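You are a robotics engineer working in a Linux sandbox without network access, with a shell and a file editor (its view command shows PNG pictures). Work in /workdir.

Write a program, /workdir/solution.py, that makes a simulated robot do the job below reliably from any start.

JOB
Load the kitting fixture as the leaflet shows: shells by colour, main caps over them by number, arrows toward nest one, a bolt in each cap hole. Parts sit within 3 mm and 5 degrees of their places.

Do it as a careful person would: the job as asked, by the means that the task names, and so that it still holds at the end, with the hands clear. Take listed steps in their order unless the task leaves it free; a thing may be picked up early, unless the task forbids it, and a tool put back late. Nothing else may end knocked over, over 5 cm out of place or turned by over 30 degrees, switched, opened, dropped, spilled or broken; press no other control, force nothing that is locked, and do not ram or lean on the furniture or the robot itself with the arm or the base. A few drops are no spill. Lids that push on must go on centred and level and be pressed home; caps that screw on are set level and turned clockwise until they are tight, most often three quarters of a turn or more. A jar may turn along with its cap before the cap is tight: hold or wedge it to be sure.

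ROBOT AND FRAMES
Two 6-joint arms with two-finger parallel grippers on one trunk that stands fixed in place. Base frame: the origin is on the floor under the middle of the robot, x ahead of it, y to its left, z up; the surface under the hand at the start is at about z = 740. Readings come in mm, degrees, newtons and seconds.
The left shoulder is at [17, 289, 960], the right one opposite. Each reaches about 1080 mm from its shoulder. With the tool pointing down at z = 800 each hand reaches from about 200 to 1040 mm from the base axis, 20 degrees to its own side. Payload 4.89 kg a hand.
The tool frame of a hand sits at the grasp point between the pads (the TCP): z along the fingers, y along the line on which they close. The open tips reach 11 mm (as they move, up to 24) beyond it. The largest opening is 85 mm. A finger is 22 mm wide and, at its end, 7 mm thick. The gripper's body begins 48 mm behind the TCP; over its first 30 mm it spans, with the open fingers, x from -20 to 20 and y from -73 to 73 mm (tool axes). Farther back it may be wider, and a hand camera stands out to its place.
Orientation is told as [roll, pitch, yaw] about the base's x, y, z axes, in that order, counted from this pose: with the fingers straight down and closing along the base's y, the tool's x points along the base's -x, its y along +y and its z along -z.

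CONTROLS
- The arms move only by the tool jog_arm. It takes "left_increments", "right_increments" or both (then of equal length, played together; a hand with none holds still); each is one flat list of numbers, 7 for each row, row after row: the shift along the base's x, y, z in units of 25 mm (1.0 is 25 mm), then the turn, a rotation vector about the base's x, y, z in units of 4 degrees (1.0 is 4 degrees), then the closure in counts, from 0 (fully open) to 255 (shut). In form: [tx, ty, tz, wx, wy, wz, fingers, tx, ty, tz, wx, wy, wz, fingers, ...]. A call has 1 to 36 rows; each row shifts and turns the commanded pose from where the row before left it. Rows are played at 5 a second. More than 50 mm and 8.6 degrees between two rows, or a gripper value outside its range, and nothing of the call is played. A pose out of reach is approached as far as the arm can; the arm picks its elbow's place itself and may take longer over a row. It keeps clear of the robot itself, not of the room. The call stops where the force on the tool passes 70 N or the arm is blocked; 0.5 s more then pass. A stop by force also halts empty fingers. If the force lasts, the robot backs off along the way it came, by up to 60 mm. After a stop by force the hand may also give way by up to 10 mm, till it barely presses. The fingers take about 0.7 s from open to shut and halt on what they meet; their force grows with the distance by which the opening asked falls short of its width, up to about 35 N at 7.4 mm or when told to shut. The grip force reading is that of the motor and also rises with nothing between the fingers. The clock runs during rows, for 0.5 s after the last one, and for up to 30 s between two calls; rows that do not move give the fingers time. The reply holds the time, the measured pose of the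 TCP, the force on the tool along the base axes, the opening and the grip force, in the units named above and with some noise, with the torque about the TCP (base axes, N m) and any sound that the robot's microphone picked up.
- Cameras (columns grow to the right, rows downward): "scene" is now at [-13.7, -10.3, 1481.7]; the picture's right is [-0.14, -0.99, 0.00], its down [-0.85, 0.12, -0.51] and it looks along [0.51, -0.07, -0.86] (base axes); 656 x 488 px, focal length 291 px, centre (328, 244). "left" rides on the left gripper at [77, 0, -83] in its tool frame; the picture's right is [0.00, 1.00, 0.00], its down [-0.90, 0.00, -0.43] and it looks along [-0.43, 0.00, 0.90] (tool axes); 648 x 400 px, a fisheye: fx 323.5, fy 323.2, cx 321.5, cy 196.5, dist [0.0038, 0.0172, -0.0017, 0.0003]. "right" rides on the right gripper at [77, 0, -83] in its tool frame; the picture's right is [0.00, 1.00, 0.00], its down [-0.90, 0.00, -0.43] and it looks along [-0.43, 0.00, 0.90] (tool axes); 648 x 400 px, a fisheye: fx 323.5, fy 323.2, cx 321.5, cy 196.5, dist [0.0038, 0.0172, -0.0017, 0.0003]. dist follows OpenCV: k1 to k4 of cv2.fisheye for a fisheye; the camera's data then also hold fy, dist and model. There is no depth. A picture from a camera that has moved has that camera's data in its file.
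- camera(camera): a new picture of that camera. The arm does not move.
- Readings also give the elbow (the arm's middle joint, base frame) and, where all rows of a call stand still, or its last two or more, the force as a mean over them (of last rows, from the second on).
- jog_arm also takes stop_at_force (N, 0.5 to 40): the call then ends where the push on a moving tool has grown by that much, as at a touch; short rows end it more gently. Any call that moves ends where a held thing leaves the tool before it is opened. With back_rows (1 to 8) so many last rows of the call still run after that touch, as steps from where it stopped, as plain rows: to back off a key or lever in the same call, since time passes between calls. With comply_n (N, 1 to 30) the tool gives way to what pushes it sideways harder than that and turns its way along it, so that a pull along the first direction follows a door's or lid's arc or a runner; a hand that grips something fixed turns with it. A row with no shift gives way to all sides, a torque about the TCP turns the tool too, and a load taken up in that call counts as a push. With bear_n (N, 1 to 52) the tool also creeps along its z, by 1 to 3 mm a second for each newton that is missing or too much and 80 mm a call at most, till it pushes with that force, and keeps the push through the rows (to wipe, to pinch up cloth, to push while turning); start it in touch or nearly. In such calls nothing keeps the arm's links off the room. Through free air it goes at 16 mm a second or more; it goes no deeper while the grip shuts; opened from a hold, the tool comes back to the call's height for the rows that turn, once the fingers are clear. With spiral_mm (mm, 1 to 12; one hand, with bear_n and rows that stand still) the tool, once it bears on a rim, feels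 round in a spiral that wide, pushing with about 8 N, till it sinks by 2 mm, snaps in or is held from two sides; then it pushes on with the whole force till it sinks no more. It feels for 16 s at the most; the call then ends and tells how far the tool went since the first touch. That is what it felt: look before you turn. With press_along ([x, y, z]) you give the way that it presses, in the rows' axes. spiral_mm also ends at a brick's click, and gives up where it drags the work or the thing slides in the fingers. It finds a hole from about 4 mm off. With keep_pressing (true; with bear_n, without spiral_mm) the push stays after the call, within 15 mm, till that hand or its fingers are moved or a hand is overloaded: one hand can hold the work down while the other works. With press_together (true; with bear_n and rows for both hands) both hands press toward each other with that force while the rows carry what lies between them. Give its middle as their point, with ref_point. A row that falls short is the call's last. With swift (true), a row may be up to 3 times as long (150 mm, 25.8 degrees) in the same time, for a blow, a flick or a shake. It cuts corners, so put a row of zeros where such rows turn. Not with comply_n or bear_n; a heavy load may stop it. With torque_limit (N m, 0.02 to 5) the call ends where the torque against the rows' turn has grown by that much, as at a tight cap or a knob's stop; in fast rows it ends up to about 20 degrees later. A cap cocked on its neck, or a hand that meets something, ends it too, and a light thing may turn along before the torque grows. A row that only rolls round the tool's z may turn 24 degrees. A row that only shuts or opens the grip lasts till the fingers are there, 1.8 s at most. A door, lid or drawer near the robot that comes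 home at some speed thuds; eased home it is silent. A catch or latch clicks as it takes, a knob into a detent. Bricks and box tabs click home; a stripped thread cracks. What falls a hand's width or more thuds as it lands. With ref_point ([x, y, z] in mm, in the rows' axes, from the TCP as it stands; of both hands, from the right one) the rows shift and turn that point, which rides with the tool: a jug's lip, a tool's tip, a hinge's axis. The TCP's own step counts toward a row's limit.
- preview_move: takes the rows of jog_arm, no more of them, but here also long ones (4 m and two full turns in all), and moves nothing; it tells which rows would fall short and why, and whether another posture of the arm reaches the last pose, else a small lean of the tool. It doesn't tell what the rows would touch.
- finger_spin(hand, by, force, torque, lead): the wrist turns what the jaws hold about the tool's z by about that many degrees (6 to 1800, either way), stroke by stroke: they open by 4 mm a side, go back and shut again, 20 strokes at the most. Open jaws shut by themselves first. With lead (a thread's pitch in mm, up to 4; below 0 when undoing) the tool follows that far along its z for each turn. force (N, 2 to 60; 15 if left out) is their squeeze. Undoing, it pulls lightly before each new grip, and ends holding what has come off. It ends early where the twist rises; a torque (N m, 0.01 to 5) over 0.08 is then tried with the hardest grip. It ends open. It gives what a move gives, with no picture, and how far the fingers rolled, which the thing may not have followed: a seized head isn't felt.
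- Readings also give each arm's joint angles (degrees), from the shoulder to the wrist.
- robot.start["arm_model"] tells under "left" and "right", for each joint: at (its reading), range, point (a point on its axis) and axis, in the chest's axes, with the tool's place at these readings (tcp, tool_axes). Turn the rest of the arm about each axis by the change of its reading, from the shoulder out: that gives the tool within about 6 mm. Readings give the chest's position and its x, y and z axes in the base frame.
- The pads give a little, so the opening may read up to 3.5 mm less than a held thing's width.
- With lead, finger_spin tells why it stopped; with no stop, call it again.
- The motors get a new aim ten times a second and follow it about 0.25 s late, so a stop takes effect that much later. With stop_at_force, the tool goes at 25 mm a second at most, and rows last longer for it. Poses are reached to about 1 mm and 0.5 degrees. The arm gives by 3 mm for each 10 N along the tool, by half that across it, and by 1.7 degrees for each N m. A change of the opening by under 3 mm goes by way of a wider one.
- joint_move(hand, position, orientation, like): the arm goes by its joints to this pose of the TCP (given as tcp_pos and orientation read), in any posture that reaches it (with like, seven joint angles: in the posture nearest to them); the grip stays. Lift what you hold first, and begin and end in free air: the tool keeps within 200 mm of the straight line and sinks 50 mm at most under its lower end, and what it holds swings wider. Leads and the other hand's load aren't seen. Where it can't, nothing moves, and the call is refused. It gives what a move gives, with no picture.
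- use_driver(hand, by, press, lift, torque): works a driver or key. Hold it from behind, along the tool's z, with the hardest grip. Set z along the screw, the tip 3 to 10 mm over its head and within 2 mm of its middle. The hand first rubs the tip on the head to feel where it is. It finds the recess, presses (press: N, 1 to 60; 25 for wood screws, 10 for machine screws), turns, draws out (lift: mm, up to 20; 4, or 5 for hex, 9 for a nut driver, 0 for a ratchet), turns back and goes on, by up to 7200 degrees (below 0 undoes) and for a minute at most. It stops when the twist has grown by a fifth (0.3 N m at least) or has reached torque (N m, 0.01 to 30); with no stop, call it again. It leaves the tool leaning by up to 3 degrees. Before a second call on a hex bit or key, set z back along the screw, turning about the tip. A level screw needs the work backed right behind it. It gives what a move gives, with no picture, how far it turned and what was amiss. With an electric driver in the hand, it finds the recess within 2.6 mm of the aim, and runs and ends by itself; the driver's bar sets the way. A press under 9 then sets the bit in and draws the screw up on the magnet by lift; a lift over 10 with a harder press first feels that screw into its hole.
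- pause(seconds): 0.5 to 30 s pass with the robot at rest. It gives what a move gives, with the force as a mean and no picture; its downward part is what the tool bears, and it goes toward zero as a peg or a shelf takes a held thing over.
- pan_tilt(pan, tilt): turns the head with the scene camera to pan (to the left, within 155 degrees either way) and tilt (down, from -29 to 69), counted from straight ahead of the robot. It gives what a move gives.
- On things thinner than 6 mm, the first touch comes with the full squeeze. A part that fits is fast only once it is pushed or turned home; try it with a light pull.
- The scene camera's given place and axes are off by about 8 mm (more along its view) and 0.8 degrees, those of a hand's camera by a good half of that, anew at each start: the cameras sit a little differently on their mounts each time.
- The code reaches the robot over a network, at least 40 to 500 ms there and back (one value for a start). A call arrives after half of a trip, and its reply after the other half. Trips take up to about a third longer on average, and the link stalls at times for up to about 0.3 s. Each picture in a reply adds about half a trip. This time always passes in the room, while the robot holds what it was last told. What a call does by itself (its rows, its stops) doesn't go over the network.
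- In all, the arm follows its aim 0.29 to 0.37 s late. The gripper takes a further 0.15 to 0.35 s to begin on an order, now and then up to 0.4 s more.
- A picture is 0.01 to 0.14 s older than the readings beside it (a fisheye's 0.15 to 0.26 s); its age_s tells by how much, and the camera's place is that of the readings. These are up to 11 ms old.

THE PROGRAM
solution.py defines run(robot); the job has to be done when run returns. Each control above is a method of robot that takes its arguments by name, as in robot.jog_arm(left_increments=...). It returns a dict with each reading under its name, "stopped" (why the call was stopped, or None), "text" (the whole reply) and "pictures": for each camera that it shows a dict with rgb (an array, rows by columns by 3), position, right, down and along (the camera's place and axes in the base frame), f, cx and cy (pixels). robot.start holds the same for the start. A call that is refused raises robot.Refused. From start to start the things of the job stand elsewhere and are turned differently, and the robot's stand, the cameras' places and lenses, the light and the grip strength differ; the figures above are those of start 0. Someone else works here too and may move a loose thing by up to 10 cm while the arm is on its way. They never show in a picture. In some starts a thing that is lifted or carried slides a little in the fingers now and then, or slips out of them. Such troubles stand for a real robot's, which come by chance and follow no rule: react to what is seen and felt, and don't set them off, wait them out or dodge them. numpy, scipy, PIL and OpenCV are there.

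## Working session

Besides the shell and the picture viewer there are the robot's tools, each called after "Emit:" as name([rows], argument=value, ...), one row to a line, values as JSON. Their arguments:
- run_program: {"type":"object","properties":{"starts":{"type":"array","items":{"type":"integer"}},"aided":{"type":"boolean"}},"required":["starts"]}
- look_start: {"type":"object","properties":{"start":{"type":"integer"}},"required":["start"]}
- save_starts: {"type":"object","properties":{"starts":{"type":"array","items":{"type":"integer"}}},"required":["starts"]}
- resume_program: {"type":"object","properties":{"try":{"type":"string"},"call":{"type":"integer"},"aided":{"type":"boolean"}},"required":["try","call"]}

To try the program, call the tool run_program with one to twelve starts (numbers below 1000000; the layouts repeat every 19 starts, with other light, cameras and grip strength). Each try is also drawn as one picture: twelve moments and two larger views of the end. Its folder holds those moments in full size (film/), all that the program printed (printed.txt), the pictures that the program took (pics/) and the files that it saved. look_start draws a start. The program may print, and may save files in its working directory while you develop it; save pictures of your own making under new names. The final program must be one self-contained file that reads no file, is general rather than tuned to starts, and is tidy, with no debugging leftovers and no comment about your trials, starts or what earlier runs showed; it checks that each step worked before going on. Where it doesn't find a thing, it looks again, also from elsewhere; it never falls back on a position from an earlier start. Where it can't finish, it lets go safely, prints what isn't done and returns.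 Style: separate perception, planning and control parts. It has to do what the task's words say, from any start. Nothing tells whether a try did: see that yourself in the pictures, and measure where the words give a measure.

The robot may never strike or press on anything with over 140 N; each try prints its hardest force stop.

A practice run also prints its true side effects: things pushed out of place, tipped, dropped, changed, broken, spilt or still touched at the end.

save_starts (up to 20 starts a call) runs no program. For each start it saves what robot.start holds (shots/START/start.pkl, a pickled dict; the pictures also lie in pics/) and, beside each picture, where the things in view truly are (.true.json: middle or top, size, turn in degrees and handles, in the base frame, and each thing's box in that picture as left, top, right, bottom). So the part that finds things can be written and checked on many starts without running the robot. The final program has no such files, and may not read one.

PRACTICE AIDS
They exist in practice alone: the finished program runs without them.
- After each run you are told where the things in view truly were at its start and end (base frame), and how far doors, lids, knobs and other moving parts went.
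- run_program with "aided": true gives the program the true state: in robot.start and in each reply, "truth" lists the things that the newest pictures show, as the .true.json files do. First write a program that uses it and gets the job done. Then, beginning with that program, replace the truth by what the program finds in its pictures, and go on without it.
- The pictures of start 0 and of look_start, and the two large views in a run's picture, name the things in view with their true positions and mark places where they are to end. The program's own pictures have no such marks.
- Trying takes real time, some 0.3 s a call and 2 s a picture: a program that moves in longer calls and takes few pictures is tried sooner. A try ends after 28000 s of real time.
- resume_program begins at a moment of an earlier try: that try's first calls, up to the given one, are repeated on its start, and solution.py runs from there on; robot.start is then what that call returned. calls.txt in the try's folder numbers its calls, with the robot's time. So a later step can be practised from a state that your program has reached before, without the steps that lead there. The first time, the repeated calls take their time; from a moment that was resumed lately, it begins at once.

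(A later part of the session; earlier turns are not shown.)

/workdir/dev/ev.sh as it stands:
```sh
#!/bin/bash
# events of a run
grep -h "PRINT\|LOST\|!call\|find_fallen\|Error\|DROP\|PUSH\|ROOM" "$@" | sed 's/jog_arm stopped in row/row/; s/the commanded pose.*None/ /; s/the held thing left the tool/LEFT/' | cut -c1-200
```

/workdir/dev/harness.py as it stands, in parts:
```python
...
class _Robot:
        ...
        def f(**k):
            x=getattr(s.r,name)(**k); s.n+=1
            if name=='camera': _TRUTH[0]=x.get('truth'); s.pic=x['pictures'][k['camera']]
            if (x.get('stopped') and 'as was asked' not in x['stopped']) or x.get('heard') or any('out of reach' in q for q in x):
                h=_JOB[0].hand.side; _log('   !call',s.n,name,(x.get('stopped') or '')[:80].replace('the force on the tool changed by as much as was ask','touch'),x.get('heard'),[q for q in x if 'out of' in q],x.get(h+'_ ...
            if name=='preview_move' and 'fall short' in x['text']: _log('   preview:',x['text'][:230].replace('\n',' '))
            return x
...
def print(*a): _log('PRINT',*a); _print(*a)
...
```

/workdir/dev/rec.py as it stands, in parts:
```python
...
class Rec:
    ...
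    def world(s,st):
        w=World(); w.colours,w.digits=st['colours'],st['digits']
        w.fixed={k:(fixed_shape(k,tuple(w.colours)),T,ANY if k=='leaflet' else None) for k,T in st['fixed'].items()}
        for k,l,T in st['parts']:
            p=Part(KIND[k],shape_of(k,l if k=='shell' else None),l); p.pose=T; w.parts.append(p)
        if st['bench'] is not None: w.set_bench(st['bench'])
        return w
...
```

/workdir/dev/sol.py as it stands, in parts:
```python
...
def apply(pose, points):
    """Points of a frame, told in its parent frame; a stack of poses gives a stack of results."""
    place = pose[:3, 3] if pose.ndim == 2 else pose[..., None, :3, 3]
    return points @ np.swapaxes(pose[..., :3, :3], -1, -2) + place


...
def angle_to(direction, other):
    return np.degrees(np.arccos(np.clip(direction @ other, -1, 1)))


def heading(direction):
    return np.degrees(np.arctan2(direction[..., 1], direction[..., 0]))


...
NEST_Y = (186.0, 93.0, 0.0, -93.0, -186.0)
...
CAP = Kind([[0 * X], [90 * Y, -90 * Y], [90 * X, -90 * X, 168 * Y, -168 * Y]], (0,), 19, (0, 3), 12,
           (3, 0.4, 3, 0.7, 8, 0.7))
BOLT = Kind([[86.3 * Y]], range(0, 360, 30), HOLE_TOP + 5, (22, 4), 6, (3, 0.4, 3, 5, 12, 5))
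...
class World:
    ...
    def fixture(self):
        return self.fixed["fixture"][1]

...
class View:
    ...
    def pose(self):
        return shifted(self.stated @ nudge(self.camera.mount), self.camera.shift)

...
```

Emit:
run_program(starts=[100,101,102,103,104,105,106,107])

```text
start 100: the program ran to its end; ended at 1443 s after 741 calls; force stops 0; side effects: none; picture: runs/018_start100/film.png
truly, at the start (base frame, mm): blue bearing shell middle [384.0, 43.0, 753.0], turned -35.0 degrees; main cap middle [481.0, 274.0, 769.0], turned 2.0 degrees; flange bolt middle [415.0, -367.0, 794.0], turned -90.0 degrees; flange bolt middle [470.0, -367.0, 794.0], turned -73.0 degrees; red bearing shell middle [386.0, -207.0, 753.0], turned -155.0 degrees; main cap middle [630.0, 336.0, 769.0], turned -9.0 degrees; flange bolt middle [525.0, -367.0, 794.0], turned -56.0 degrees; flange bolt middle [580.0, -367.0, 794.0], turned -39.0 degrees; green bearing shell middle [433.0, 168.0, 753.0], turned 100.0 degrees; main cap middle [748.0, 269.0, 769.0], turned -17.0 degrees; flange bolt middle [635.0, -367.0, 794.0], turned -22.0 degrees; flange bolt middle [415.0, -423.0, 794.0], turned -5.0 degrees; red bearing shell middle [410.0, -31.0, 753.0], turned 146.0 degrees; main cap middle [390.0, 285.0, 769.0], turned 176.0 degrees; flange bolt middle [470.0, -423.0, 794.0], turned 12.0 degrees; flange bolt middle [525.0, -423.0, 794.0], turned 29.0 degrees
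truly, at the end (base frame, mm): blue bearing shell middle [585.0, 136.0, 787.0], turned -91.0 degrees; main cap middle [585.0, 136.0, 803.0], turned -90.0 degrees; flange bolt middle [627.0, 136.0, 820.0], turned -59.0 degrees; flange bolt middle [627.0, 42.0, 820.0], turned 161.0 degrees; red bearing shell middle [585.0, -144.0, 787.0], turned -90.0 degrees; main cap middle [584.0, 42.0, 803.0], turned -90.0 degrees; flange bolt middle [627.0, -49.0, 820.0], turned -29.0 degrees; flange bolt middle [628.0, -143.0, 820.0], turned -10.0 degrees; green bearing shell middle [585.0, -51.0, 787.0], turned 90.0 degrees; main cap middle [584.0, -50.0, 803.0], turned -90.0 degrees; flange bolt middle [628.0, -236.0, 820.0], turned 8.0 degrees; flange bolt middle [541.0, 136.0, 820.0], turned 52.0 degrees; main cap middle [585.0, -143.0, 803.0], turned -90.0 degrees; flange bolt middle [540.0, 42.0, 820.0], turned 72.0 degrees; flange bolt middle [541.0, -49.0, 820.0], turned 56.0 degrees; yellow bearing shell middle [585.0, -236.0, 787.0], turned -90.0 degrees
bolt: it slipped out of the fingers
bolt: it slipped out of the fingers
bolt: it slipped out of the fingers
The fixture is loaded.
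clock 1442.8 calls 741 pics 183 cpu 283

start 101: the program ran to its end; ended at 963 s after 572 calls; force stops 0; side effects: none; picture: runs/018_start101/film.png
truly, at the start (base frame, mm): blue bearing shell middle [385.0, -162.0, 753.0], turned 15.0 degrees; main cap middle [400.0, 287.0, 769.0], turned -5.0 degrees; flange bolt middle [365.0, -417.0, 794.0], turned -90.0 degrees; flange bolt middle [420.0, -417.0, 794.0], turned -73.0 degrees; red bearing shell middle [369.0, -287.0, 753.0], turned 135.0 degrees; main cap middle [482.0, 224.0, 769.0], turned 26.0 degrees; flange bolt middle [475.0, -417.0, 794.0], turned -56.0 degrees; flange bolt middle [530.0, -417.0, 794.0], turned -39.0 degrees; green bearing shell middle [352.0, 52.0, 753.0], turned -59.0 degrees; main cap middle [723.0, 293.0, 769.0], turned 42.0 degrees; flange bolt middle [585.0, -417.0, 794.0], turned -22.0 degrees; flange bolt middle [365.0, -473.0, 794.0], turned -5.0 degrees; red bearing shell middle [337.0, -64.0, 753.0], turned -110.0 degrees; main cap middle [343.0, 159.0, 769.0], turned -2.0 degrees; flange bolt middle [420.0, -473.0, 794.0], turned 12.0 degrees; flange bolt middle [475.0, -473.0, 794.0], turned 29.0 degrees
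truly, at the end (base frame, mm): main cap middle [535.0, 85.0, 803.0], turned -90.0 degrees; flange bolt middle [577.0, 85.0, 820.0], turned -30.0 degrees; flange bolt middle [577.0, -7.0, 820.0], turned -12.0 degrees; red bearing shell middle [535.0, -194.0, 787.0], turned 90.0 degrees; main cap middle [535.0, -7.0, 803.0], turned -90.0 degrees; flange bolt middle [578.0, -100.0, 820.0], turned -20.0 degrees; flange bolt middle [579.0, -195.0, 820.0], turned -9.0 degrees; green bearing shell middle [535.0, -101.0, 787.0], turned -90.0 degrees; main cap middle [535.0, -100.0, 803.0], turned -90.0 degrees; flange bolt middle [578.0, -285.0, 820.0], turned 11.0 degrees; flange bolt middle [491.0, 85.0, 820.0], turned 54.0 degrees; red bearing shell middle [535.0, -7.0, 787.0], turned -90.0 degrees; main cap middle [535.0, -194.0, 803.0], turned -90.0 degrees; flange bolt middle [491.0, -7.0, 820.0], turned 76.0 degrees; flange bolt middle [492.0, -101.0, 820.0], turned 90.0 degrees; yellow bearing shell middle [535.0, -286.0, 787.0], turned -90.0 degrees
The fixture is loaded.
clock 962.7 calls 572 pics 144 cpu 173

start 102: the program ran to its end; ended at 1891 s after 964 calls; force stops 0; side effects: none; picture: runs/018_start102/film.png
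truly, at the start (base frame, mm): blue bearing shell middle [359.0, 110.0, 753.0], turned -135.0 degrees; main cap middle [407.0, 297.0, 769.0], turned -1.0 degrees; flange bolt middle [365.0, -267.0, 794.0], turned -90.0 degrees; flange bolt middle [420.0, -267.0, 794.0], turned -73.0 degrees; red bearing shell middle [339.0, -142.0, 753.0], turned 50.0 degrees; main cap middle [568.0, 355.0, 769.0], turned 4.0 degrees; flange bolt middle [475.0, -267.0, 794.0], turned -56.0 degrees; flange bolt middle [530.0, -267.0, 794.0], turned -39.0 degrees; green bearing shell middle [368.0, 178.0, 753.0], turned 65.0 degrees; main cap middle [648.0, 409.0, 769.0], turned 20.0 degrees; flange bolt middle [585.0, -267.0, 794.0], turned -22.0 degrees; flange bolt middle [365.0, -323.0, 794.0], turned -5.0 degrees; red bearing shell middle [385.0, -57.0, 753.0], turned -97.0 degrees; main cap middle [327.0, 356.0, 769.0], turned -26.0 degrees; flange bolt middle [420.0, -323.0, 794.0], turned 12.0 degrees; flange bolt middle [475.0, -323.0, 794.0], turned 29.0 degrees
truly, at the end (base frame, mm): blue bearing shell middle [535.0, 236.0, 787.0], turned -90.0 degrees; main cap middle [536.0, 236.0, 803.0], turned -90.0 degrees; flange bolt middle [579.0, 236.0, 820.0], turned 48.0 degrees; flange bolt middle [577.0, 142.0, 820.0], turned -51.0 degrees; red bearing shell middle [535.0, -43.0, 787.0], turned 90.0 degrees; main cap middle [535.0, 142.0, 803.0], turned -90.0 degrees; flange bolt middle [578.0, 50.0, 820.0], turned -121.0 degrees; flange bolt middle [579.0, -45.0, 820.0], turned -10.0 degrees; main cap middle [535.0, 49.0, 803.0], turned -90.0 degrees; flange bolt middle [578.0, -135.0, 820.0], turned -20.0 degrees; flange bolt middle [494.0, 235.0, 820.0], turned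 21.0 degrees; main cap middle [535.0, -43.0, 803.0], turned -91.0 degrees; flange bolt middle [492.0, 142.0, 820.0], turned 69.0 degrees; flange bolt middle [491.0, 49.0, 820.0], turned 60.0 degrees; yellow bearing shell middle [535.0, -136.0, 787.0], turned -90.0 degrees; main cap middle [536.0, -135.0, 803.0], turned -90.0 degrees
red shell: it is not where it was
cap 5: it slipped out of the fingers
bolt: it slipped out of the fingers
bolt: it slipped out of the fingers
bolt: it slipped out of the fingers
The fixture is loaded.
clock 1891.1 calls 964 pics 232 cpu 399

start 103: the program ran to its end; ended at 1006 s after 565 calls; force stops 0; side effects: none; picture: runs/018_start103/film.png
truly, at the start (base frame, mm): blue bearing shell middle [316.0, 205.0, 753.0], turned 121.0 degrees; main cap middle [416.0, 310.0, 769.0], turned 0.0 degrees; flange bolt middle [365.0, -317.0, 794.0], turned -90.0 degrees; flange bolt middle [420.0, -317.0, 794.0], turned -73.0 degrees; red bearing shell middle [334.0, -81.0, 753.0], turned 45.0 degrees; main cap middle [619.0, 316.0, 769.0], turned -5.0 degrees; flange bolt middle [475.0, -317.0, 794.0], turned -56.0 degrees; flange bolt middle [530.0, -317.0, 794.0], turned -39.0 degrees; green bearing shell middle [357.0, 109.0, 753.0], turned -28.0 degrees; main cap middle [715.0, 412.0, 769.0], turned -150.0 degrees; flange bolt middle [585.0, -317.0, 794.0], turned -22.0 degrees; flange bolt middle [365.0, -373.0, 794.0], turned -5.0 degrees; red bearing shell middle [399.0, 8.0, 753.0], turned 25.0 degrees; main cap middle [339.0, 327.0, 769.0], turned 133.0 degrees; flange bolt middle [420.0, -373.0, 794.0], turned 12.0 degrees; flange bolt middle [475.0, -373.0, 794.0], turned 29.0 degrees
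truly, at the end (base frame, mm): main cap middle [535.0, 185.0, 803.0], turned -90.0 degrees; flange bolt middle [577.0, 184.0, 820.0], turned -31.0 degrees; flange bolt middle [577.0, 93.0, 820.0], turned -50.0 degrees; main cap middle [534.0, 93.0, 803.0], turned -90.0 degrees; flange bolt middle [578.0, -1.0, 820.0], turned -29.0 degrees; flange bolt middle [578.0, -93.0, 820.0], turned -41.0 degrees; main cap middle [535.0, -1.0, 803.0], turned -90.0 degrees; flange bolt middle [578.0, -185.0, 820.0], turned 1.0 degrees; flange bolt middle [491.0, 186.0, 820.0], turned 57.0 degrees; main cap middle [535.0, -93.0, 803.0], turned -90.0 degrees; flange bolt middle [491.0, 93.0, 820.0], turned 70.0 degrees; flange bolt middle [491.0, -1.0, 820.0], turned 89.0 degrees; yellow bearing shell middle [535.0, -186.0, 787.0], turned 90.0 degrees; main cap middle [535.0, -185.0, 803.0], turned -90.0 degrees; flange bolt middle [491.0, -93.0, 820.0], turned 79.0 degrees; flange bolt middle [491.0, -185.0, 820.0], turned 91.0 degrees
red shell: it is no longer between the fingers
The fixture is loaded.
clock 1005.8 calls 565 pics 149 cpu 190

start 104: the program ran to its end; ended at 1042 s after 584 calls; force stops 0; side effects: none; picture: runs/018_start104/film.png
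truly, at the start (base frame, mm): blue bearing shell middle [501.0, 35.0, 753.0], turned -80.0 degrees; main cap middle [511.0, 175.0, 769.0], turned 176.0 degrees; flange bolt middle [465.0, -367.0, 794.0], turned -90.0 degrees; flange bolt middle [520.0, -367.0, 794.0], turned -73.0 degrees; red bearing shell middle [465.0, -199.0, 753.0], turned -124.0 degrees; main cap middle [566.0, 300.0, 769.0], turned -6.0 degrees; flange bolt middle [575.0, -367.0, 794.0], turned -56.0 degrees; flange bolt middle [630.0, -367.0, 794.0], turned -39.0 degrees; green bearing shell middle [426.0, 86.0, 753.0], turned 158.0 degrees; main cap middle [764.0, 272.0, 769.0], turned 123.0 degrees; flange bolt middle [685.0, -367.0, 794.0], turned -22.0 degrees; flange bolt middle [465.0, -423.0, 794.0], turned -5.0 degrees; red bearing shell middle [496.0, -31.0, 753.0], turned 13.0 degrees; main cap middle [427.0, 182.0, 769.0], turned 143.0 degrees; flange bolt middle [520.0, -423.0, 794.0], turned 12.0 degrees; flange bolt middle [575.0, -423.0, 794.0], turned 29.0 degrees
truly, at the end (base frame, mm): main cap middle [635.0, 136.0, 803.0], turned -90.0 degrees; flange bolt middle [678.0, 135.0, 820.0], turned -59.0 degrees; flange bolt middle [677.0, 42.0, 820.0], turned -49.0 degrees; red bearing shell middle [635.0, -143.0, 787.0], turned -90.0 degrees; main cap middle [635.0, 43.0, 803.0], turned -90.0 degrees; flange bolt middle [677.0, -49.0, 820.0], turned -29.0 degrees; flange bolt middle [676.0, -141.0, 820.0], turned -9.0 degrees; green bearing shell middle [635.0, -50.0, 787.0], turned 90.0 degrees; main cap middle [634.0, -50.0, 803.0], turned -90.0 degrees; flange bolt middle [678.0, -235.0, 820.0], turned 13.0 degrees; flange bolt middle [591.0, 135.0, 820.0], turned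 52.0 degrees; main cap middle [634.0, -142.0, 803.0], turned -90.0 degrees; flange bolt middle [592.0, 43.0, 820.0], turned 69.0 degrees; flange bolt middle [591.0, -51.0, 820.0], turned 60.0 degrees; yellow bearing shell middle [635.0, -236.0, 787.0], turned 89.0 degrees; main cap middle [635.0, -236.0, 803.0], turned -90.0 degrees
green shell: it is not where it was
The fixture is loaded.
clock 1041.6 calls 584 pics 148 cpu 188

start 105: the program ran to its end; ended at 942 s after 565 calls; force stops 1, the hardest at 70 N; side effects: none; picture: runs/018_start105/film.png
truly, at the start (base frame, mm): blue bearing shell middle [343.0, 247.0, 753.0], turned 8.0 degrees; main cap middle [342.0, 435.0, 769.0], turned -74.0 degrees; flange bolt middle [365.0, -217.0, 794.0], turned -90.0 degrees; flange bolt middle [420.0, -217.0, 794.0], turned -73.0 degrees; red bearing shell middle [352.0, -83.0, 753.0], turned -151.0 degrees; main cap middle [729.0, 472.0, 769.0], turned 66.0 degrees; flange bolt middle [475.0, -217.0, 794.0], turned -56.0 degrees; flange bolt middle [530.0, -217.0, 794.0], turned -39.0 degrees; green bearing shell middle [396.0, 178.0, 753.0], turned -98.0 degrees; main cap middle [603.0, 353.0, 769.0], turned 76.0 degrees; flange bolt middle [585.0, -217.0, 794.0], turned -22.0 degrees; flange bolt middle [365.0, -273.0, 794.0], turned -5.0 degrees; red bearing shell middle [380.0, 82.0, 753.0], turned 73.0 degrees; main cap middle [374.0, 334.0, 769.0], turned 52.0 degrees; flange bolt middle [420.0, -273.0, 794.0], turned 12.0 degrees; flange bolt middle [475.0, -273.0, 794.0], turned 29.0 degrees
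truly, at the end (base frame, mm): blue bearing shell middle [535.0, 285.0, 787.0], turned 90.0 degrees; main cap middle [534.0, 285.0, 803.0], turned -90.0 degrees; flange bolt middle [576.0, 285.0, 820.0], turned -28.0 degrees; flange bolt middle [577.0, 192.0, 820.0], turned -41.0 degrees; red bearing shell middle [535.0, 7.0, 787.0], turned -90.0 degrees; main cap middle [534.0, 193.0, 803.0], turned -90.0 degrees; flange bolt middle [577.0, 98.0, 820.0], turned -21.0 degrees; flange bolt middle [577.0, 7.0, 820.0], turned -1.0 degrees; main cap middle [535.0, 99.0, 803.0], turned -90.0 degrees; flange bolt middle [578.0, -87.0, 820.0], turned -19.0 degrees; flange bolt middle [492.0, 286.0, 820.0], turned 59.0 degrees; main cap middle [535.0, 8.0, 803.0], turned -90.0 degrees; flange bolt middle [491.0, 192.0, 820.0], turned 50.0 degrees; flange bolt middle [492.0, 99.0, 820.0], turned 59.0 degrees; yellow bearing shell middle [535.0, -86.0, 787.0], turned 90.0 degrees; main cap middle [536.0, -86.0, 803.0], turned -90.0 degrees
cap 1: the left arm stopped: stopped in row 5 (left hand): the force on the tool passed its limit at 70 N (the readings are from after the stop); the commanded pose is now the measured one
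The fixture is loaded.
clock 941.8 calls 565 pics 143 cpu 172

start 106: the program ran to its end; ended at 960 s after 563 calls; force stops 0; side effects: none; picture: runs/018_start106/film.png
truly, at the start (base frame, mm): blue bearing shell middle [463.0, -4.0, 753.0], turned -88.0 degrees; main cap middle [525.0, 279.0, 769.0], turned 9.0 degrees; flange bolt middle [465.0, -367.0, 794.0], turned -90.0 degrees; flange bolt middle [520.0, -367.0, 794.0], turned -73.0 degrees; red bearing shell middle [488.0, -266.0, 753.0], turned 58.0 degrees; main cap middle [677.0, 260.0, 769.0], turned 160.0 degrees; flange bolt middle [575.0, -367.0, 794.0], turned -56.0 degrees; flange bolt middle [630.0, -367.0, 794.0], turned -39.0 degrees; green bearing shell middle [458.0, 109.0, 753.0], turned -119.0 degrees; main cap middle [704.0, 418.0, 769.0], turned -10.0 degrees; flange bolt middle [685.0, -367.0, 794.0], turned -22.0 degrees; flange bolt middle [465.0, -423.0, 794.0], turned -5.0 degrees; red bearing shell middle [488.0, -100.0, 753.0], turned 17.0 degrees; main cap middle [433.0, 370.0, 769.0], turned -138.0 degrees; flange bolt middle [520.0, -423.0, 794.0], turned 12.0 degrees; flange bolt middle [575.0, -423.0, 794.0], turned 29.0 degrees
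truly, at the end (base frame, mm): main cap middle [635.0, 136.0, 803.0], turned -90.0 degrees; flange bolt middle [677.0, 136.0, 820.0], turned -65.0 degrees; flange bolt middle [678.0, 45.0, 820.0], turned -42.0 degrees; red bearing shell middle [635.0, -143.0, 787.0], turned 90.0 degrees; main cap middle [636.0, 44.0, 803.0], turned -90.0 degrees; flange bolt middle [678.0, -50.0, 820.0], turned -19.0 degrees; flange bolt middle [678.0, -143.0, 820.0], turned -9.0 degrees; green bearing shell middle [635.0, -50.0, 787.0], turned -90.0 degrees; main cap middle [634.0, -50.0, 803.0], turned -90.0 degrees; flange bolt middle [676.0, -237.0, 820.0], turned 11.0 degrees; flange bolt middle [593.0, 137.0, 821.0], turned 59.0 degrees; main cap middle [636.0, -143.0, 803.0], turned -90.0 degrees; flange bolt middle [593.0, 43.0, 820.0], turned 70.0 degrees; flange bolt middle [592.0, -51.0, 820.0], turned 59.0 degrees; yellow bearing shell middle [635.0, -236.0, 787.0], turned -90.0 degrees; main cap middle [634.0, -236.0, 803.0], turned -90.0 degrees
The fixture is loaded.
clock 959.9 calls 563 pics 141 cpu 169

start 107: the program ran to its end; ended at 927 s after 566 calls; force stops 0; side effects: none; picture: runs/018_start107/film.png
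truly, at the start (base frame, mm): blue bearing shell middle [472.0, -3.0, 753.0], turned 1.0 degrees; main cap middle [454.0, 452.0, 769.0], turned -15.0 degrees; flange bolt middle [415.0, -217.0, 794.0], turned -90.0 degrees; flange bolt middle [470.0, -217.0, 794.0], turned -73.0 degrees; red bearing shell middle [458.0, -95.0, 753.0], turned -129.0 degrees; main cap middle [602.0, 460.0, 769.0], turned -13.0 degrees; flange bolt middle [525.0, -217.0, 794.0], turned -56.0 degrees; flange bolt middle [580.0, -217.0, 794.0], turned -39.0 degrees; green bearing shell middle [376.0, 213.0, 753.0], turned 28.0 degrees; main cap middle [793.0, 458.0, 769.0], turned 55.0 degrees; flange bolt middle [635.0, -217.0, 794.0], turned -22.0 degrees; flange bolt middle [415.0, -273.0, 794.0], turned -5.0 degrees; red bearing shell middle [366.0, 93.0, 753.0], turned 149.0 degrees; main cap middle [345.0, 413.0, 769.0], turned -176.0 degrees; flange bolt middle [470.0, -273.0, 794.0], turned 12.0 degrees; flange bolt middle [525.0, -273.0, 794.0], turned 29.0 degrees
truly, at the end (base frame, mm): blue bearing shell middle [585.0, 286.0, 787.0], turned 90.0 degrees; main cap middle [585.0, 286.0, 803.0], turned -90.0 degrees; flange bolt middle [628.0, 286.0, 820.0], turned -40.0 degrees; flange bolt middle [628.0, 193.0, 820.0], turned -10.0 degrees; main cap middle [586.0, 193.0, 803.0], turned -90.0 degrees; flange bolt middle [628.0, 100.0, 820.0], turned -29.0 degrees; flange bolt middle [628.0, 7.0, 820.0], turned -10.0 degrees; main cap middle [586.0, 100.0, 803.0], turned -90.0 degrees; flange bolt middle [628.0, -86.0, 820.0], turned -27.0 degrees; flange bolt middle [542.0, 194.0, 820.0], turned 22.0 degrees; main cap middle [586.0, 7.0, 803.0], turned -90.0 degrees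; flange bolt middle [542.0, 99.0, 820.0], turned 50.0 degrees; flange bolt middle [542.0, 7.0, 820.0], turned 58.0 degrees; yellow bearing shell middle [585.0, -85.0, 787.0], turned -90.0 degrees; main cap middle [586.0, -86.0, 803.0], turned -90.0 degrees; flange bolt middle [544.0, -87.0, 820.0], turned 72.0 degrees
The fixture is loaded.
clock 927.1 calls 566 pics 141 cpu 170
```

```bash
cd /workdir; grep -n -B22 -A22 "passed its limit" runs/018_start105/log.txt | cut -c1-230 | head -70
```

```text
135- 424.2    read_cap [65]  [0.73, 0.81, 0.98, 0.68, 0.72]
136- 424.2 transfer cap 2 call 262 ('left', '[729.5 472.3 787.9   0.  155.5]', 24, 44) 1.6s
137- 436.7    track cap 2 [66] [729.5 472.3 740.   -0.   -0.  155.5] s0.88 a0.58 e0.73 n17221 d [-0.  -0.1  0.   0.  -0.  -0. ]  0.1s
138- 436.7    read_cap [66]  [0.7, 0.99, 0.81, 0.61, 0.58]
139- 441.2    settle [-0.4  0.8 -0.8]
140- 443.9    feel [-0.1 -1.3  0.4] F [-1.2, 0.2, -1.0]
141- 443.9    track cap 2 [67] [729.1 472.2 740.    0.   -0.  155.5] s0.84 a0.54 e0.68 n42490 d [-0.3 -0.1  0.   0.   0.   0. ]  0.1s
142- 446.5    close 24 23.9 misreading [-0.2 -0.1  0.2 -0.1 -0.  -0. ] 32.7 call 271
143- 446.5    release [ 0. 93. 34.  0.  0. -0.] tool [534.4 193.7 822.3   0.1  -0. ] fall 0.0 n 53 0.2s
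144- 454.3    find_in_hand cap 2 [68] [666.8 269.5 788.3  -0.1  -0.2  23.1] s0.85 a0.49 e0.74 n43047 slide [-0.4  0.8 -0.3  0.2 -0.3 -0. ]  0.5s
145- 454.3    release [ 0. 93. 34.  0.  0. -0.] tool [534.  193.  822.    0.3  -0. ] fall 0.0 n 21 0.2s
146- 458.4    find_in_hand cap 2 [69] [534.  194.5 815.1  -0.2   0.2   0.1] s0.85 a0.21 e0.74 n42839 slide [-0.1  0.2 -0.1 -0.1  0.1 -0.1]  0.5s
147- 463.8    settle [ 0.4 -0.1  0.9]
148- 465.8    feel [-0.1 -0.6  0.7] F [3.1, 0.1, -4.6]
149- 470.0    track cap 2 [70] [534.4 193.5 774.    0.   -0.1  -0.2] s0.89 a0.34 e0.81 n18785 d [-0.7 -0.3 -0.   0.  -0.1 -0.2]  0.2s
150- 470.0    read_cap [70]  [0.7, 0.98, 0.8, 0.61, 0.57]
151- 470.0 transfer cap 1 call 286 ('left', '[342.1 435.9 787.9   0.   16.3]', 24, 44) 1.2s
152- 475.1    track cap 1 [71] [341.8 436.  740.   -0.    0.   16.3] s0.89 a0.57 e0.69 n17981 d [-0.3  0.1 -0.  -0.   0.  -0. ]  0.1s
153- 475.1    read_cap [71]  [0.99, 0.7, 0.72, 0.6, 0.5]
154- 479.4    settle [ 0.3 -0.2 -0.2]
155- 482.1    feel [-0.8 -1.5  0.7] F [0.0, -0.3, 0.6]
156- 482.1    track cap 1 [72] [341.9 436.1 740.    0.   -0.   16.3] s0.91 a0.58 e0.72 n42220 d [ 0.1  0.1  0.   0.  -0.   0. ]  0.1s
157: 482.1    !call 294 jog_arm stopped in row 5 (left hand): the force on the tool passed its limit at 70 N (th None [] [341.2, 434.7, 788.7] F [3.4, 1.8, 0.0] gap 23.5
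158: 485.1 PRINT cap 1: the left arm stopped: stopped in row 5 (left hand): the force on the tool passed its limit at 70 N (the readings are from after the stop); the commanded pose is now the measured one
159- 488.9 transfer cap 1 call 299 ('left', '[341.9 436.1 787.9   0.   16.3]', 24, 44) 1.1s
160- 491.6    track cap 1 [73] [341.9 436.  740.    0.   -0.   16.3] s0.89 a0.57 e0.71 n17854 d [ 0.1 -0.1 -0.   0.  -0.  -0. ]  0.1s
161- 491.6    read_cap [73]  [0.99, 0.71, 0.73, 0.61, 0.51]
162- 494.6    settle [0.5 0.4 0.2]
163- 497.3    feel [-0.9 -0.6  0. ] F [-0.4, -0.3, 0.3]
164- 497.3    track cap 1 [74] [342.2 436.4 740.    0.   -0.   16.3] s0.90 a0.58 e0.74 n42631 d [ 0.3  0.4  0.   0.  -0.  -0. ]  0.1s
165- 499.9    close 24 24.1 misreading [-0.   0.1  0.3  0.1 -0.2  0. ] 32.5 call 306
166- 499.9    release [  0. 186.  34.   0.   0.  -0.] tool [533.7 286.7 821.9   0.   -0. ] fall 0.0 n 42 0.2s
167- 503.5    find_in_hand cap 1 [75] [508.6 437.2 754.4  -0.1  -0.2   2.3] s0.88 a0.51 e0.73 n42900 slide [ 0.2  1.2  0.2  0.3 -0.1  0.1]  0.5s
168- 503.5    release [  0. 186.  34.   0.   0.  -0.] tool [533.9 285.5 822.    0.3   0.1] fall 0.0 n 21 0.3s
169- 507.4    find_in_hand cap 1 [76] [533.4 285.  809.2   0.2  -0.3  -0. ] s0.84 a0.26 e0.71 n42641 slide [-0.1 -0.  -0.1 -0.3  0.  -0.1]  0.5s
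170- 511.2    settle [ 0.2 -0.2 -0.1]
171- 513.1    feel [ 0.  -0.4  0.7] F [3.6, 0.8, -6.3]
172- 517.0    track cap 1 [77] [534.5 286.2 774.    0.   -0.1  -0. ] s0.90 a0.36 e0.79 n19079 d [-0.7 -0.6  0.   0.  -0.1 -0. ]  0.1s
173- 517.0    read_cap [77]  [0.99, 0.7, 0.72, 0.59, 0.51]
174- 517.0 transfer bolt call 320 ('left', '[ 365.4 -217.1  842.7    0.   -60. ]', 18, 38) 3.4s
175- 525.4    track bolt [78] [ 363.9 -215.7  748.     0.4    1.    -0.5] s0.91 a0.49 e0.65 n2415 d [-0.7  1.1 -0.   0.4  1.  -0.5]  0.2s
176- 530.0    settle [ 0.5 -0.8 -0.3]
177- 532.2    feel [0.6 0.1 0.7] F [-0.1, -0.4, -0.8]
178- 532.2    track bolt [79] [ 365.5 -215.9  748.     0.4   -0.    -0.1] s0.95 a0.55 e0.69 n5192 d [ 0.8 -0.2  0.1 -0.  -1.  -0.1]  0.2s
179- 535.0    close 18 20.4 misreading [0. 0. 0. 0. 0. 0.] 32.8 call 328
180- 535.0    release [ 42.3 185.4  34.    0.    0.   60. ] tool [577.5 286.1 869.4   0.7  -0. ] fall 0.0 n 111 0.2s
```

```bash
cd /workdir; for s in 100 102 103 104; do echo == $s; dev/ev.sh runs/018_start$s/log.txt; done; for s in 101 105 106 107; do echo == $s; dev/ev.sh runs/018_start$s/log.txt; done
```

```text
== 100
 620.0    !call 344 row 8 (right hand): LEFT;   [] [456.8, -312.5, 886.1] F [-0.7, -0.2, 0.2] gap 0.0
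 622.5 PRINT bolt: it slipped out of the fingers
 622.5    LOST bolt in let_go [ 455.2 -312.8  838.2]
 645.3    find_fallen bolt [84, 85, 86] [ 469.7 -368.4  748.4   -0.5   -0.9 -148.3] s0.86 a0.38 e0.72 n3274   5.7s
 676.3    find_fallen bolt [86, 84, 87, 88, 89] [ 469.9 -367.4  748.3   -0.2    0.2   39.4] s0.85 a0.42 e0.69 n10627   7.8s
 720.4    !call 382 row 8 (right hand): LEFT;   [] [589.1, -6.3, 910.9] F [0.0, 0.5, -0.3] gap 0.0
 723.9 PRINT bolt: it slipped out of the fingers
 723.9    LOST bolt in let_go [589.3  -6.2 862.7]
 745.9    find_fallen bolt [93, 94, 95] [534.8  10.6 759.1  42.2  76.9  37.7] s0.97 a0.41 e0.73 n2045   5.8s
 778.1    find_fallen bolt [95, 93, 96, 97, 98] [534.9  10.3 759.1 -23.7  83.6 -33.5] s0.99 a0.48 e0.68 n7613   6.5s
 814.2    LOST bolt in push_free [434.4   6.3 762.9]
 816.0 PUSH bolt {} True call 412 2.4s
 838.4    find_fallen bolt [99, 100, 101] [395.1   4.2 744.7 -36.4  73.3 -46.6] s0.85 a0.51 e0.89 n2525   4.5s
 867.4    find_fallen bolt [101, 100, 102, 103, 104] [395.2   4.5 744.8   4.2  78.9   2.4] s0.86 a0.54 e0.88 n8945   3.8s
1218.4    !call 631 row 8 (right hand): LEFT;   [] [491.7, -365.6, 890.3] F [-0.5, -0.2, -0.3] gap 0.1
1221.0 PRINT bolt: it slipped out of the fingers
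1221.0    LOST bolt in let_go [ 491.3 -365.4  841.7]
1245.4    find_fallen bolt [154, 155, 156] [ 525.  -423.9  748.1   -0.8   -0.2   -0. ] s0.81 a0.35 e0.74 n3269   6.6s
1276.3    find_fallen bolt [156, 154, 157, 158, 159] [ 524.6 -422.9  747.9   -0.3    0.     0.3] s0.85 a0.42 e0.70 n10635   6.8s
1442.8 PRINT The fixture is loaded.
== 102
 271.9    LOST red shell in note_absent [ 338.6 -142.8  753.3]
 271.9 PRINT red shell: it is not where it was
 293.4    find_fallen red shell [42, 43, 44] [ 305.8 -193.6  740.8   -0.5    0.1  137.6] s0.97 a0.65 e0.90 n7324   4.3s
 323.4    find_fallen red shell [44, 42, 45, 46, 47] [ 305.8 -193.2  740.7    0.4   -0.1  -42.6] s0.97 a0.65 e0.88 n25749   6.2s
 444.4    !call 244 row 7 (left hand): LEFT;   [] [455.6, -102.3, 859.4] F [-0.6, -0.1, 0.1] gap 0.2
 448.0 PRINT cap 5: it slipped out of the fingers
 448.0    LOST cap 5 in let_go [ 457.9 -102.8  840.5]
 470.6    find_fallen cap 5 [61, 62, 63] [ 358.4 -112.   752.5  -88.6   15.   -16.3] s0.92 a0.58 e0.70 n17679   3.8s
 500.4    find_fallen cap 5 [63, 62, 64, 65, 66] [ 358.3 -112.1  752.7  -88.9   15.4  -15.9] s0.92 a0.58 e0.68 n63114   4.6s
 579.7    LOST cap 5 in confirm [361.   21.  795.9]
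 579.7    LOST cap 5 in put_down [361.   21.  795.9]
 598.6    find_fallen cap 5 [78, 79, 80] [320.6 -15.5 752.2 -89.4  -1.2   0.9] s0.92 a0.54 e0.68 n18079   3.9s
 627.8    find_fallen cap 5 [79, 80, 81, 82, 83] [320.8 -15.4 752.3 -89.7  -0.9   1.3] s0.92 a0.55 e0.68 n63734   6.4s
 766.6    LOST cap 5 in put_down [ 361.  -159.   769.4]
 785.1    find_fallen cap 5 [99, 100, 101] [ 362.4 -160.8  740.1    0.3    0.1    0. ] s0.88 a0.53 e0.70 n22306   4.6s
 810.6    find_fallen cap 5 [101, 100, 102, 103, 104] [ 362.6 -160.7  740.     0.1    0.    -0. ] s0.89 a0.53 e0.70 n72877   6.5s
1050.7    !call 560 row 9 (left hand): LEFT;   [] [566.7, 300.9, 914.9] F [-0.3, 0.2, -0.2] gap 0.1
1054.8 PRINT bolt: it slipped out of the fingers
1054.8    LOST bolt in let_go [564.9 300.2 867.6]
1076.5    find_fallen bolt [133, 134, 135] [556.4 370.  744.9  41.   76.4 -90.7] s0.85 a0.52 e0.91 n2848   5.7s
1106.8    find_fallen bolt [134, 135, 136, 137, 138] [556.5 370.5 744.6  43.6  73.3 -87.2] s0.91 a0.60 e0.85 n9809   6.3s
1268.6    !call 667 row 7 (left hand): LEFT;   [] [499.3, -222.5, 886.9] F [0.1, 0.3, 0.1] gap 0.0
1271.1 PRINT bolt: it slipped out of the fingers
1271.1    LOST bolt in let_go [ 497.1 -222.3  840.2]
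1293.1    find_fallen bolt [158, 159, 160] [ 473.6 -269.8  774.4  -13.1  -19.1 -148.8] s0.83 a0.41 e0.77 n4156   5.3s
1322.5    find_fallen bolt [160, 159, 161, 162, 163] [ 474.3 -268.7  774.1  -13.4  -16.5 -138.4] s0.88 a0.45 e0.78 n11617   7.0s
1662.7    !call 872 row 11 (right hand): LEFT;   [] [490.4, -133.7, 931.7] F [0.5, -0.7, -1.0] gap 0.0
1667.4 PRINT bolt: it slipped out of the fingers
1667.4    LOST bolt in let_go [ 490.8 -134.1  884. ]
1689.2    find_fallen bolt [209, 210, 211] [ 576.2 -211.8  745.9  -92.5  -56.2  111.2] s0.96 a0.64 e0.77 n2440   6.2s
1719.0    find_fallen bolt [211, 209, 212, 213, 214] [ 576.2 -211.9  745.7  -86.1  -60.7  105.8] s0.91 a0.59 e0.78 n9402   6.5s
1750.9    LOST bolt in push_free [ 692.5 -222.4  749.2]
1752.7 PUSH bolt {} True call 902 1.8s
1771.6    find_fallen bolt [215, 216, 217] [ 715.  -197.4  745.4   99.9   70.6 -131.9] s0.78 a0.41 e0.88 n2563   5.8s
1801.0    find_fallen bolt [216, 215, 218, 219, 220] [ 714.9 -197.3  745.6  100.6   65.5 -129.6] s0.81 a0.47 e0.86 n9486   6.1s
1891.1 PRINT The fixture is loaded.
== 103
 205.4    LOST red shell in note_absent [399.2   7.9 753.3]
 205.4 PRINT red shell: it is no longer between the fingers
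 227.8    find_fallen red shell [33, 34, 35] [344.2  23.5 740.1   0.6   0.4 -63.3] s0.96 a0.64 e0.89 n7216   4.4s
 257.5    find_fallen red shell [34, 33, 36, 37, 38] [344.4  23.6 740.6   0.1  -0.4 116.4] s0.97 a0.64 e0.85 n24720   5.4s
1005.8 PRINT The fixture is loaded.
== 104
 231.6    LOST green shell in note_absent [425.8  85.3 753.3]
 231.6 PRINT green shell: it is not where it was
 254.4    find_fallen green shell [37, 38, 39] [425.1  14.3 740.2  -0.4  -0.2  70. ] s0.96 a0.63 e0.84 n7084   4.8s
 284.9    find_fallen green shell [39, 37, 40, 41, 42] [ 425.    14.3  740.8   -0.2   -0.4 -110.5] s0.96 a0.62 e0.83 n25344   5.2s
1041.6 PRINT The fixture is loaded.
== 101
 962.7 PRINT The fixture is loaded.
== 105
 482.1    !call 294 row 5 (left hand): the force on the tool passed its limit at 70 N (th None [] [341.2, 434.7, 788.7] F [3.4, 1.8, 0.0] gap 23.5
 485.1 PRINT cap 1: the left arm stopped: stopped in row 5 (left hand): the force on the tool passed its limit at 70 N (the readings are from after the stop); the commanded pose is now the measured on
 941.8 PRINT The fixture is loaded.
== 106
 959.9 PRINT The fixture is loaded.
== 107
 927.1 PRINT The fixture is loaded.
```

```bash
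cd /workdir; grep -h "passed its limit" runs/01[2-8]_start*/log.txt | grep '!call' | cut -c1-200; ls runs/018_start104 runs/018_start104/film | head -40; cat > dev/l2.py <<'E'
# end offsets from nominal, as the program measured them
from rec import *
import glob
F=[(485,-100),(535,0),(485,-50),(585,100),(585,-50),(585,-50),(535,-100),(535,50),(535,0),(635,-50),(535,100),(635,-50),(585,100),(535,-50),(485,0),(585,-50),(485,-50),(535,-50),(485,50)]
allb=[];allc=[]
for d in sorted(glob.glob('runs/%s_start*'%sys.argv[1])):
    r=Rec(d[5:]); w=r.world(r.end); n=int(d.split('start')[1]); f=np.array(F[n%19])
    nom=np.array([(f[0]+x,f[1]+y) for x in(43,-43) for y in NEST_Y]); cn=np.array([(f[0],f[1]+y) for y in NEST_Y])
    b=[];c=[]
    for p in w.parts:
        m=apply(p.pose,p.shape.middle)[:2]
        if p.kind is BOLT: k=np.linalg.norm(nom-m,axis=1).argmin(); b.append((k,*(m-nom[k]),angle_to(p.pose[:3,2],Z)))
        if p.kind is CAP: c.append((p.label,*(m-cn[p.label-1]),heading(p.pose[:3,0])))
    b=np.array(sorted(b)); c=np.array(sorted(c)); allb.append(b); allc.append(c)
    print(n,'fixture err',w.fixture[:2,3]-f,'%.2f'%heading(w.fixture[:3,0]))
    print('  caps',' '.join('(%.1f %.1f %.1f)'%tuple(x[1:]) for x in c)); print('  bolts',' '.join('(%.1f %.1f t%.0f)'%tuple(x[1:]) for x in b))
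b=np.vstack(allb); print(b[:,1:3].mean(0),b[:,1:3].std(0),np.sort(np.linalg.norm(b[:,1:3],axis=1))[-8:])
c=np.vstack(allc); print(c[:,1:].mean(0),c[:,1:].std(0))
E
python dev/l2.py 018
```

```text
1347.2    !call 769 jog_arm stopped in row 5 (right hand): the force on the tool passed its limit at 70 N (t None [] [374.8, -437.3, 787.2] F [0.0, -0.7, -0.7] gap 9.4
 565.4    !call 277 jog_arm stopped in row 2 (left hand): the force on the tool passed its limit at 81 N (th None [] [673.1, 163.1, 762.7] F [-3.4, 0.1, 3.3] gap 53.1
 395.0    !call 189 jog_arm stopped in row 3 (right hand): the force on the tool passed its limit at 70 N (t None [] [359.3, -58.9, 761.9] F [1.7, 0.7, 3.9] gap 53.2
 570.7    !call 321 jog_arm stopped in row 3 (right hand): the force on the tool passed its limit at 70 N (t None [] [468.8, 32.2, 770.9] F [0.7, 0.7, 0.3] gap 53.5
 482.1    !call 294 jog_arm stopped in row 5 (left hand): the force on the tool passed its limit at 70 N (th None [] [341.2, 434.7, 788.7] F [3.4, 1.8, 0.0] gap 23.5
runs/018_start104:
calls.txt
film
film.png
log.txt
pics
printed.txt
rec.pkl
solution.py

runs/018_start104/film:
00_0s.png
01_33s.png
02_70s.png
03_105s.png
04_165s.png
05_239s.png
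06_335s.png
07_467s.png
08_650s.png
09_761s.png
10_893s.png
11_1042s.png
100 fixture err [-0.7  -0.15] -0.01
  caps (-1.0 0.3 -0.3) (-1.3 -0.8 -0.1) (-1.3 0.5 -0.4) (-0.4 -0.1 0.4) (-1.4 -0.6 -0.2)
  bolts (-1.5 -0.4 t1) (-1.4 -0.9 t1) (-1.4 0.5 t1) (-0.4 -0.3 t0) (-1.2 -0.1 t1) (-1.8 0.3 t1) (-1.9 -0.9 t1) (-1.4 1.1 t1) (-1.1 -0.5 t1) (-1.5 0.1 t1)
101 fixture err [-0.53  0.08] -0.03
  caps (-0.7 -0.4 0.0) (-0.9 0.0 -0.4) (-0.7 0.0 -0.3) (-0.6 -1.0 -0.1) (-0.5 0.7 -0.0)
  bolts (-1.1 -0.6 t1) (-1.5 0.1 t1) (-0.5 -0.2 t0) (-0.2 -2.1 t0) (-0.5 0.6 t0) (-1.4 -0.5 t1) (-1.4 0.4 t1) (-0.6 -0.4 t0) (-0.3 -1.5 t0) (-1.2 0.5 t0)
102 fixture err [-0.25 -0.42] 0.00
  caps (0.9 -0.3 0.1) (0.3 -1.0 -0.2) (0.7 -1.1 -0.1) (0.4 -0.6 -0.6) (0.7 0.3 -0.0)
  bolts (0.9 -0.4 t0) (-0.1 -1.7 t1) (0.5 -0.7 t1) (0.7 -2.0 t0) (0.4 0.1 t1) (1.6 -1.1 t1) (-0.2 -1.0 t0) (-0.1 -1.0 t0) (-0.3 0.3 t1) (-0.1 0.7 t1)
103 fixture err [-0.13 -0.53] -0.01
  caps (-0.1 -1.0 -0.1) (-0.6 -0.3 0.1) (-0.5 -1.4 -0.1) (-0.0 -0.5 -0.1) (-0.4 0.2 -0.1)
  bolts (-0.4 -1.7 t1) (-0.9 -0.5 t1) (-0.4 -1.7 t0) (0.1 -0.7 t0) (-0.4 -0.0 t0) (-0.9 -0.7 t0) (-1.4 -0.4 t1) (-0.9 -1.5 t1) (-0.4 -0.5 t1) (-0.7 0.5 t2)
104 fixture err [-0.3   0.02] -0.00
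  caps (-0.5 0.0 -0.3) (-0.1 -0.2 -0.1) (-1.0 -0.0 0.3) (-1.0 1.0 -0.1) (-0.1 -0.6 -0.1)
  bolts (-0.2 -0.8 t0) (-0.5 -0.8 t1) (-1.4 0.8 t1) (-1.7 1.6 t1) (-0.3 -0.1 t0) (-1.2 -0.4 t1) (-0.2 -0.3 t1) (-0.7 -0.8 t1) (-1.5 0.9 t1) (-0.8 -0.5 t0)
105 fixture err [0.05 0.72] -0.02
  caps (-0.4 0.5 -0.2) (-0.3 0.5 -0.4) (0.1 0.3 0.3) (0.1 1.3 -0.2) (1.0 1.1 -0.1)
  bolts (-0.8 -0.0 t1) (-0.4 -0.3 t0) (-0.0 -0.3 t1) (-0.5 1.1 t1) (0.7 0.4 t1) (-0.3 0.4 t0) (-0.5 0.4 t0) (0.0 -0.4 t0) (0.4 1.5 t0) (0.6 0.5 t1)
106 fixture err [-0.03 -0.14] 0.04
  caps (-0.1 0.0 -0.1) (0.6 0.2 0.1) (-0.4 -0.2 -0.1) (0.6 -0.4 -0.1) (-0.4 -0.7 -0.1)
  bolts (-0.3 -0.5 t0) (0.0 1.1 t1) (-0.4 -0.4 t0) (0.5 -0.4 t0) (-0.9 -0.9 t1) (0.5 0.3 t1) (1.2 -0.4 t0) (0.2 -0.5 t0) (-0.1 -0.1 t1) (-0.3 -0.8 t0)
107 fixture err [ 0.4  -0.35] 0.00
  caps (0.6 -0.3 -0.1) (1.1 0.2 -0.4) (1.2 0.0 -0.2) (1.1 -0.0 0.1) (1.2 -0.5 0.0)
  bolts (0.4 0.1 t1) (1.0 -0.2 t1) (0.8 -0.3 t1) (0.7 -0.3 t1) (0.9 -0.5 t1) (1.4 -0.5 t0) (0.5 0.6 t1) (0.6 -0.2 t1) (0.5 -0.0 t1) (1.7 -1.0 t0)
[-0.32 -0.26] [0.84 0.75] [1.8  1.84 1.93 2.01 2.1  2.12 2.14 2.28]
[-0.11 -0.12 -0.11] [0.74 0.6  0.19]
```

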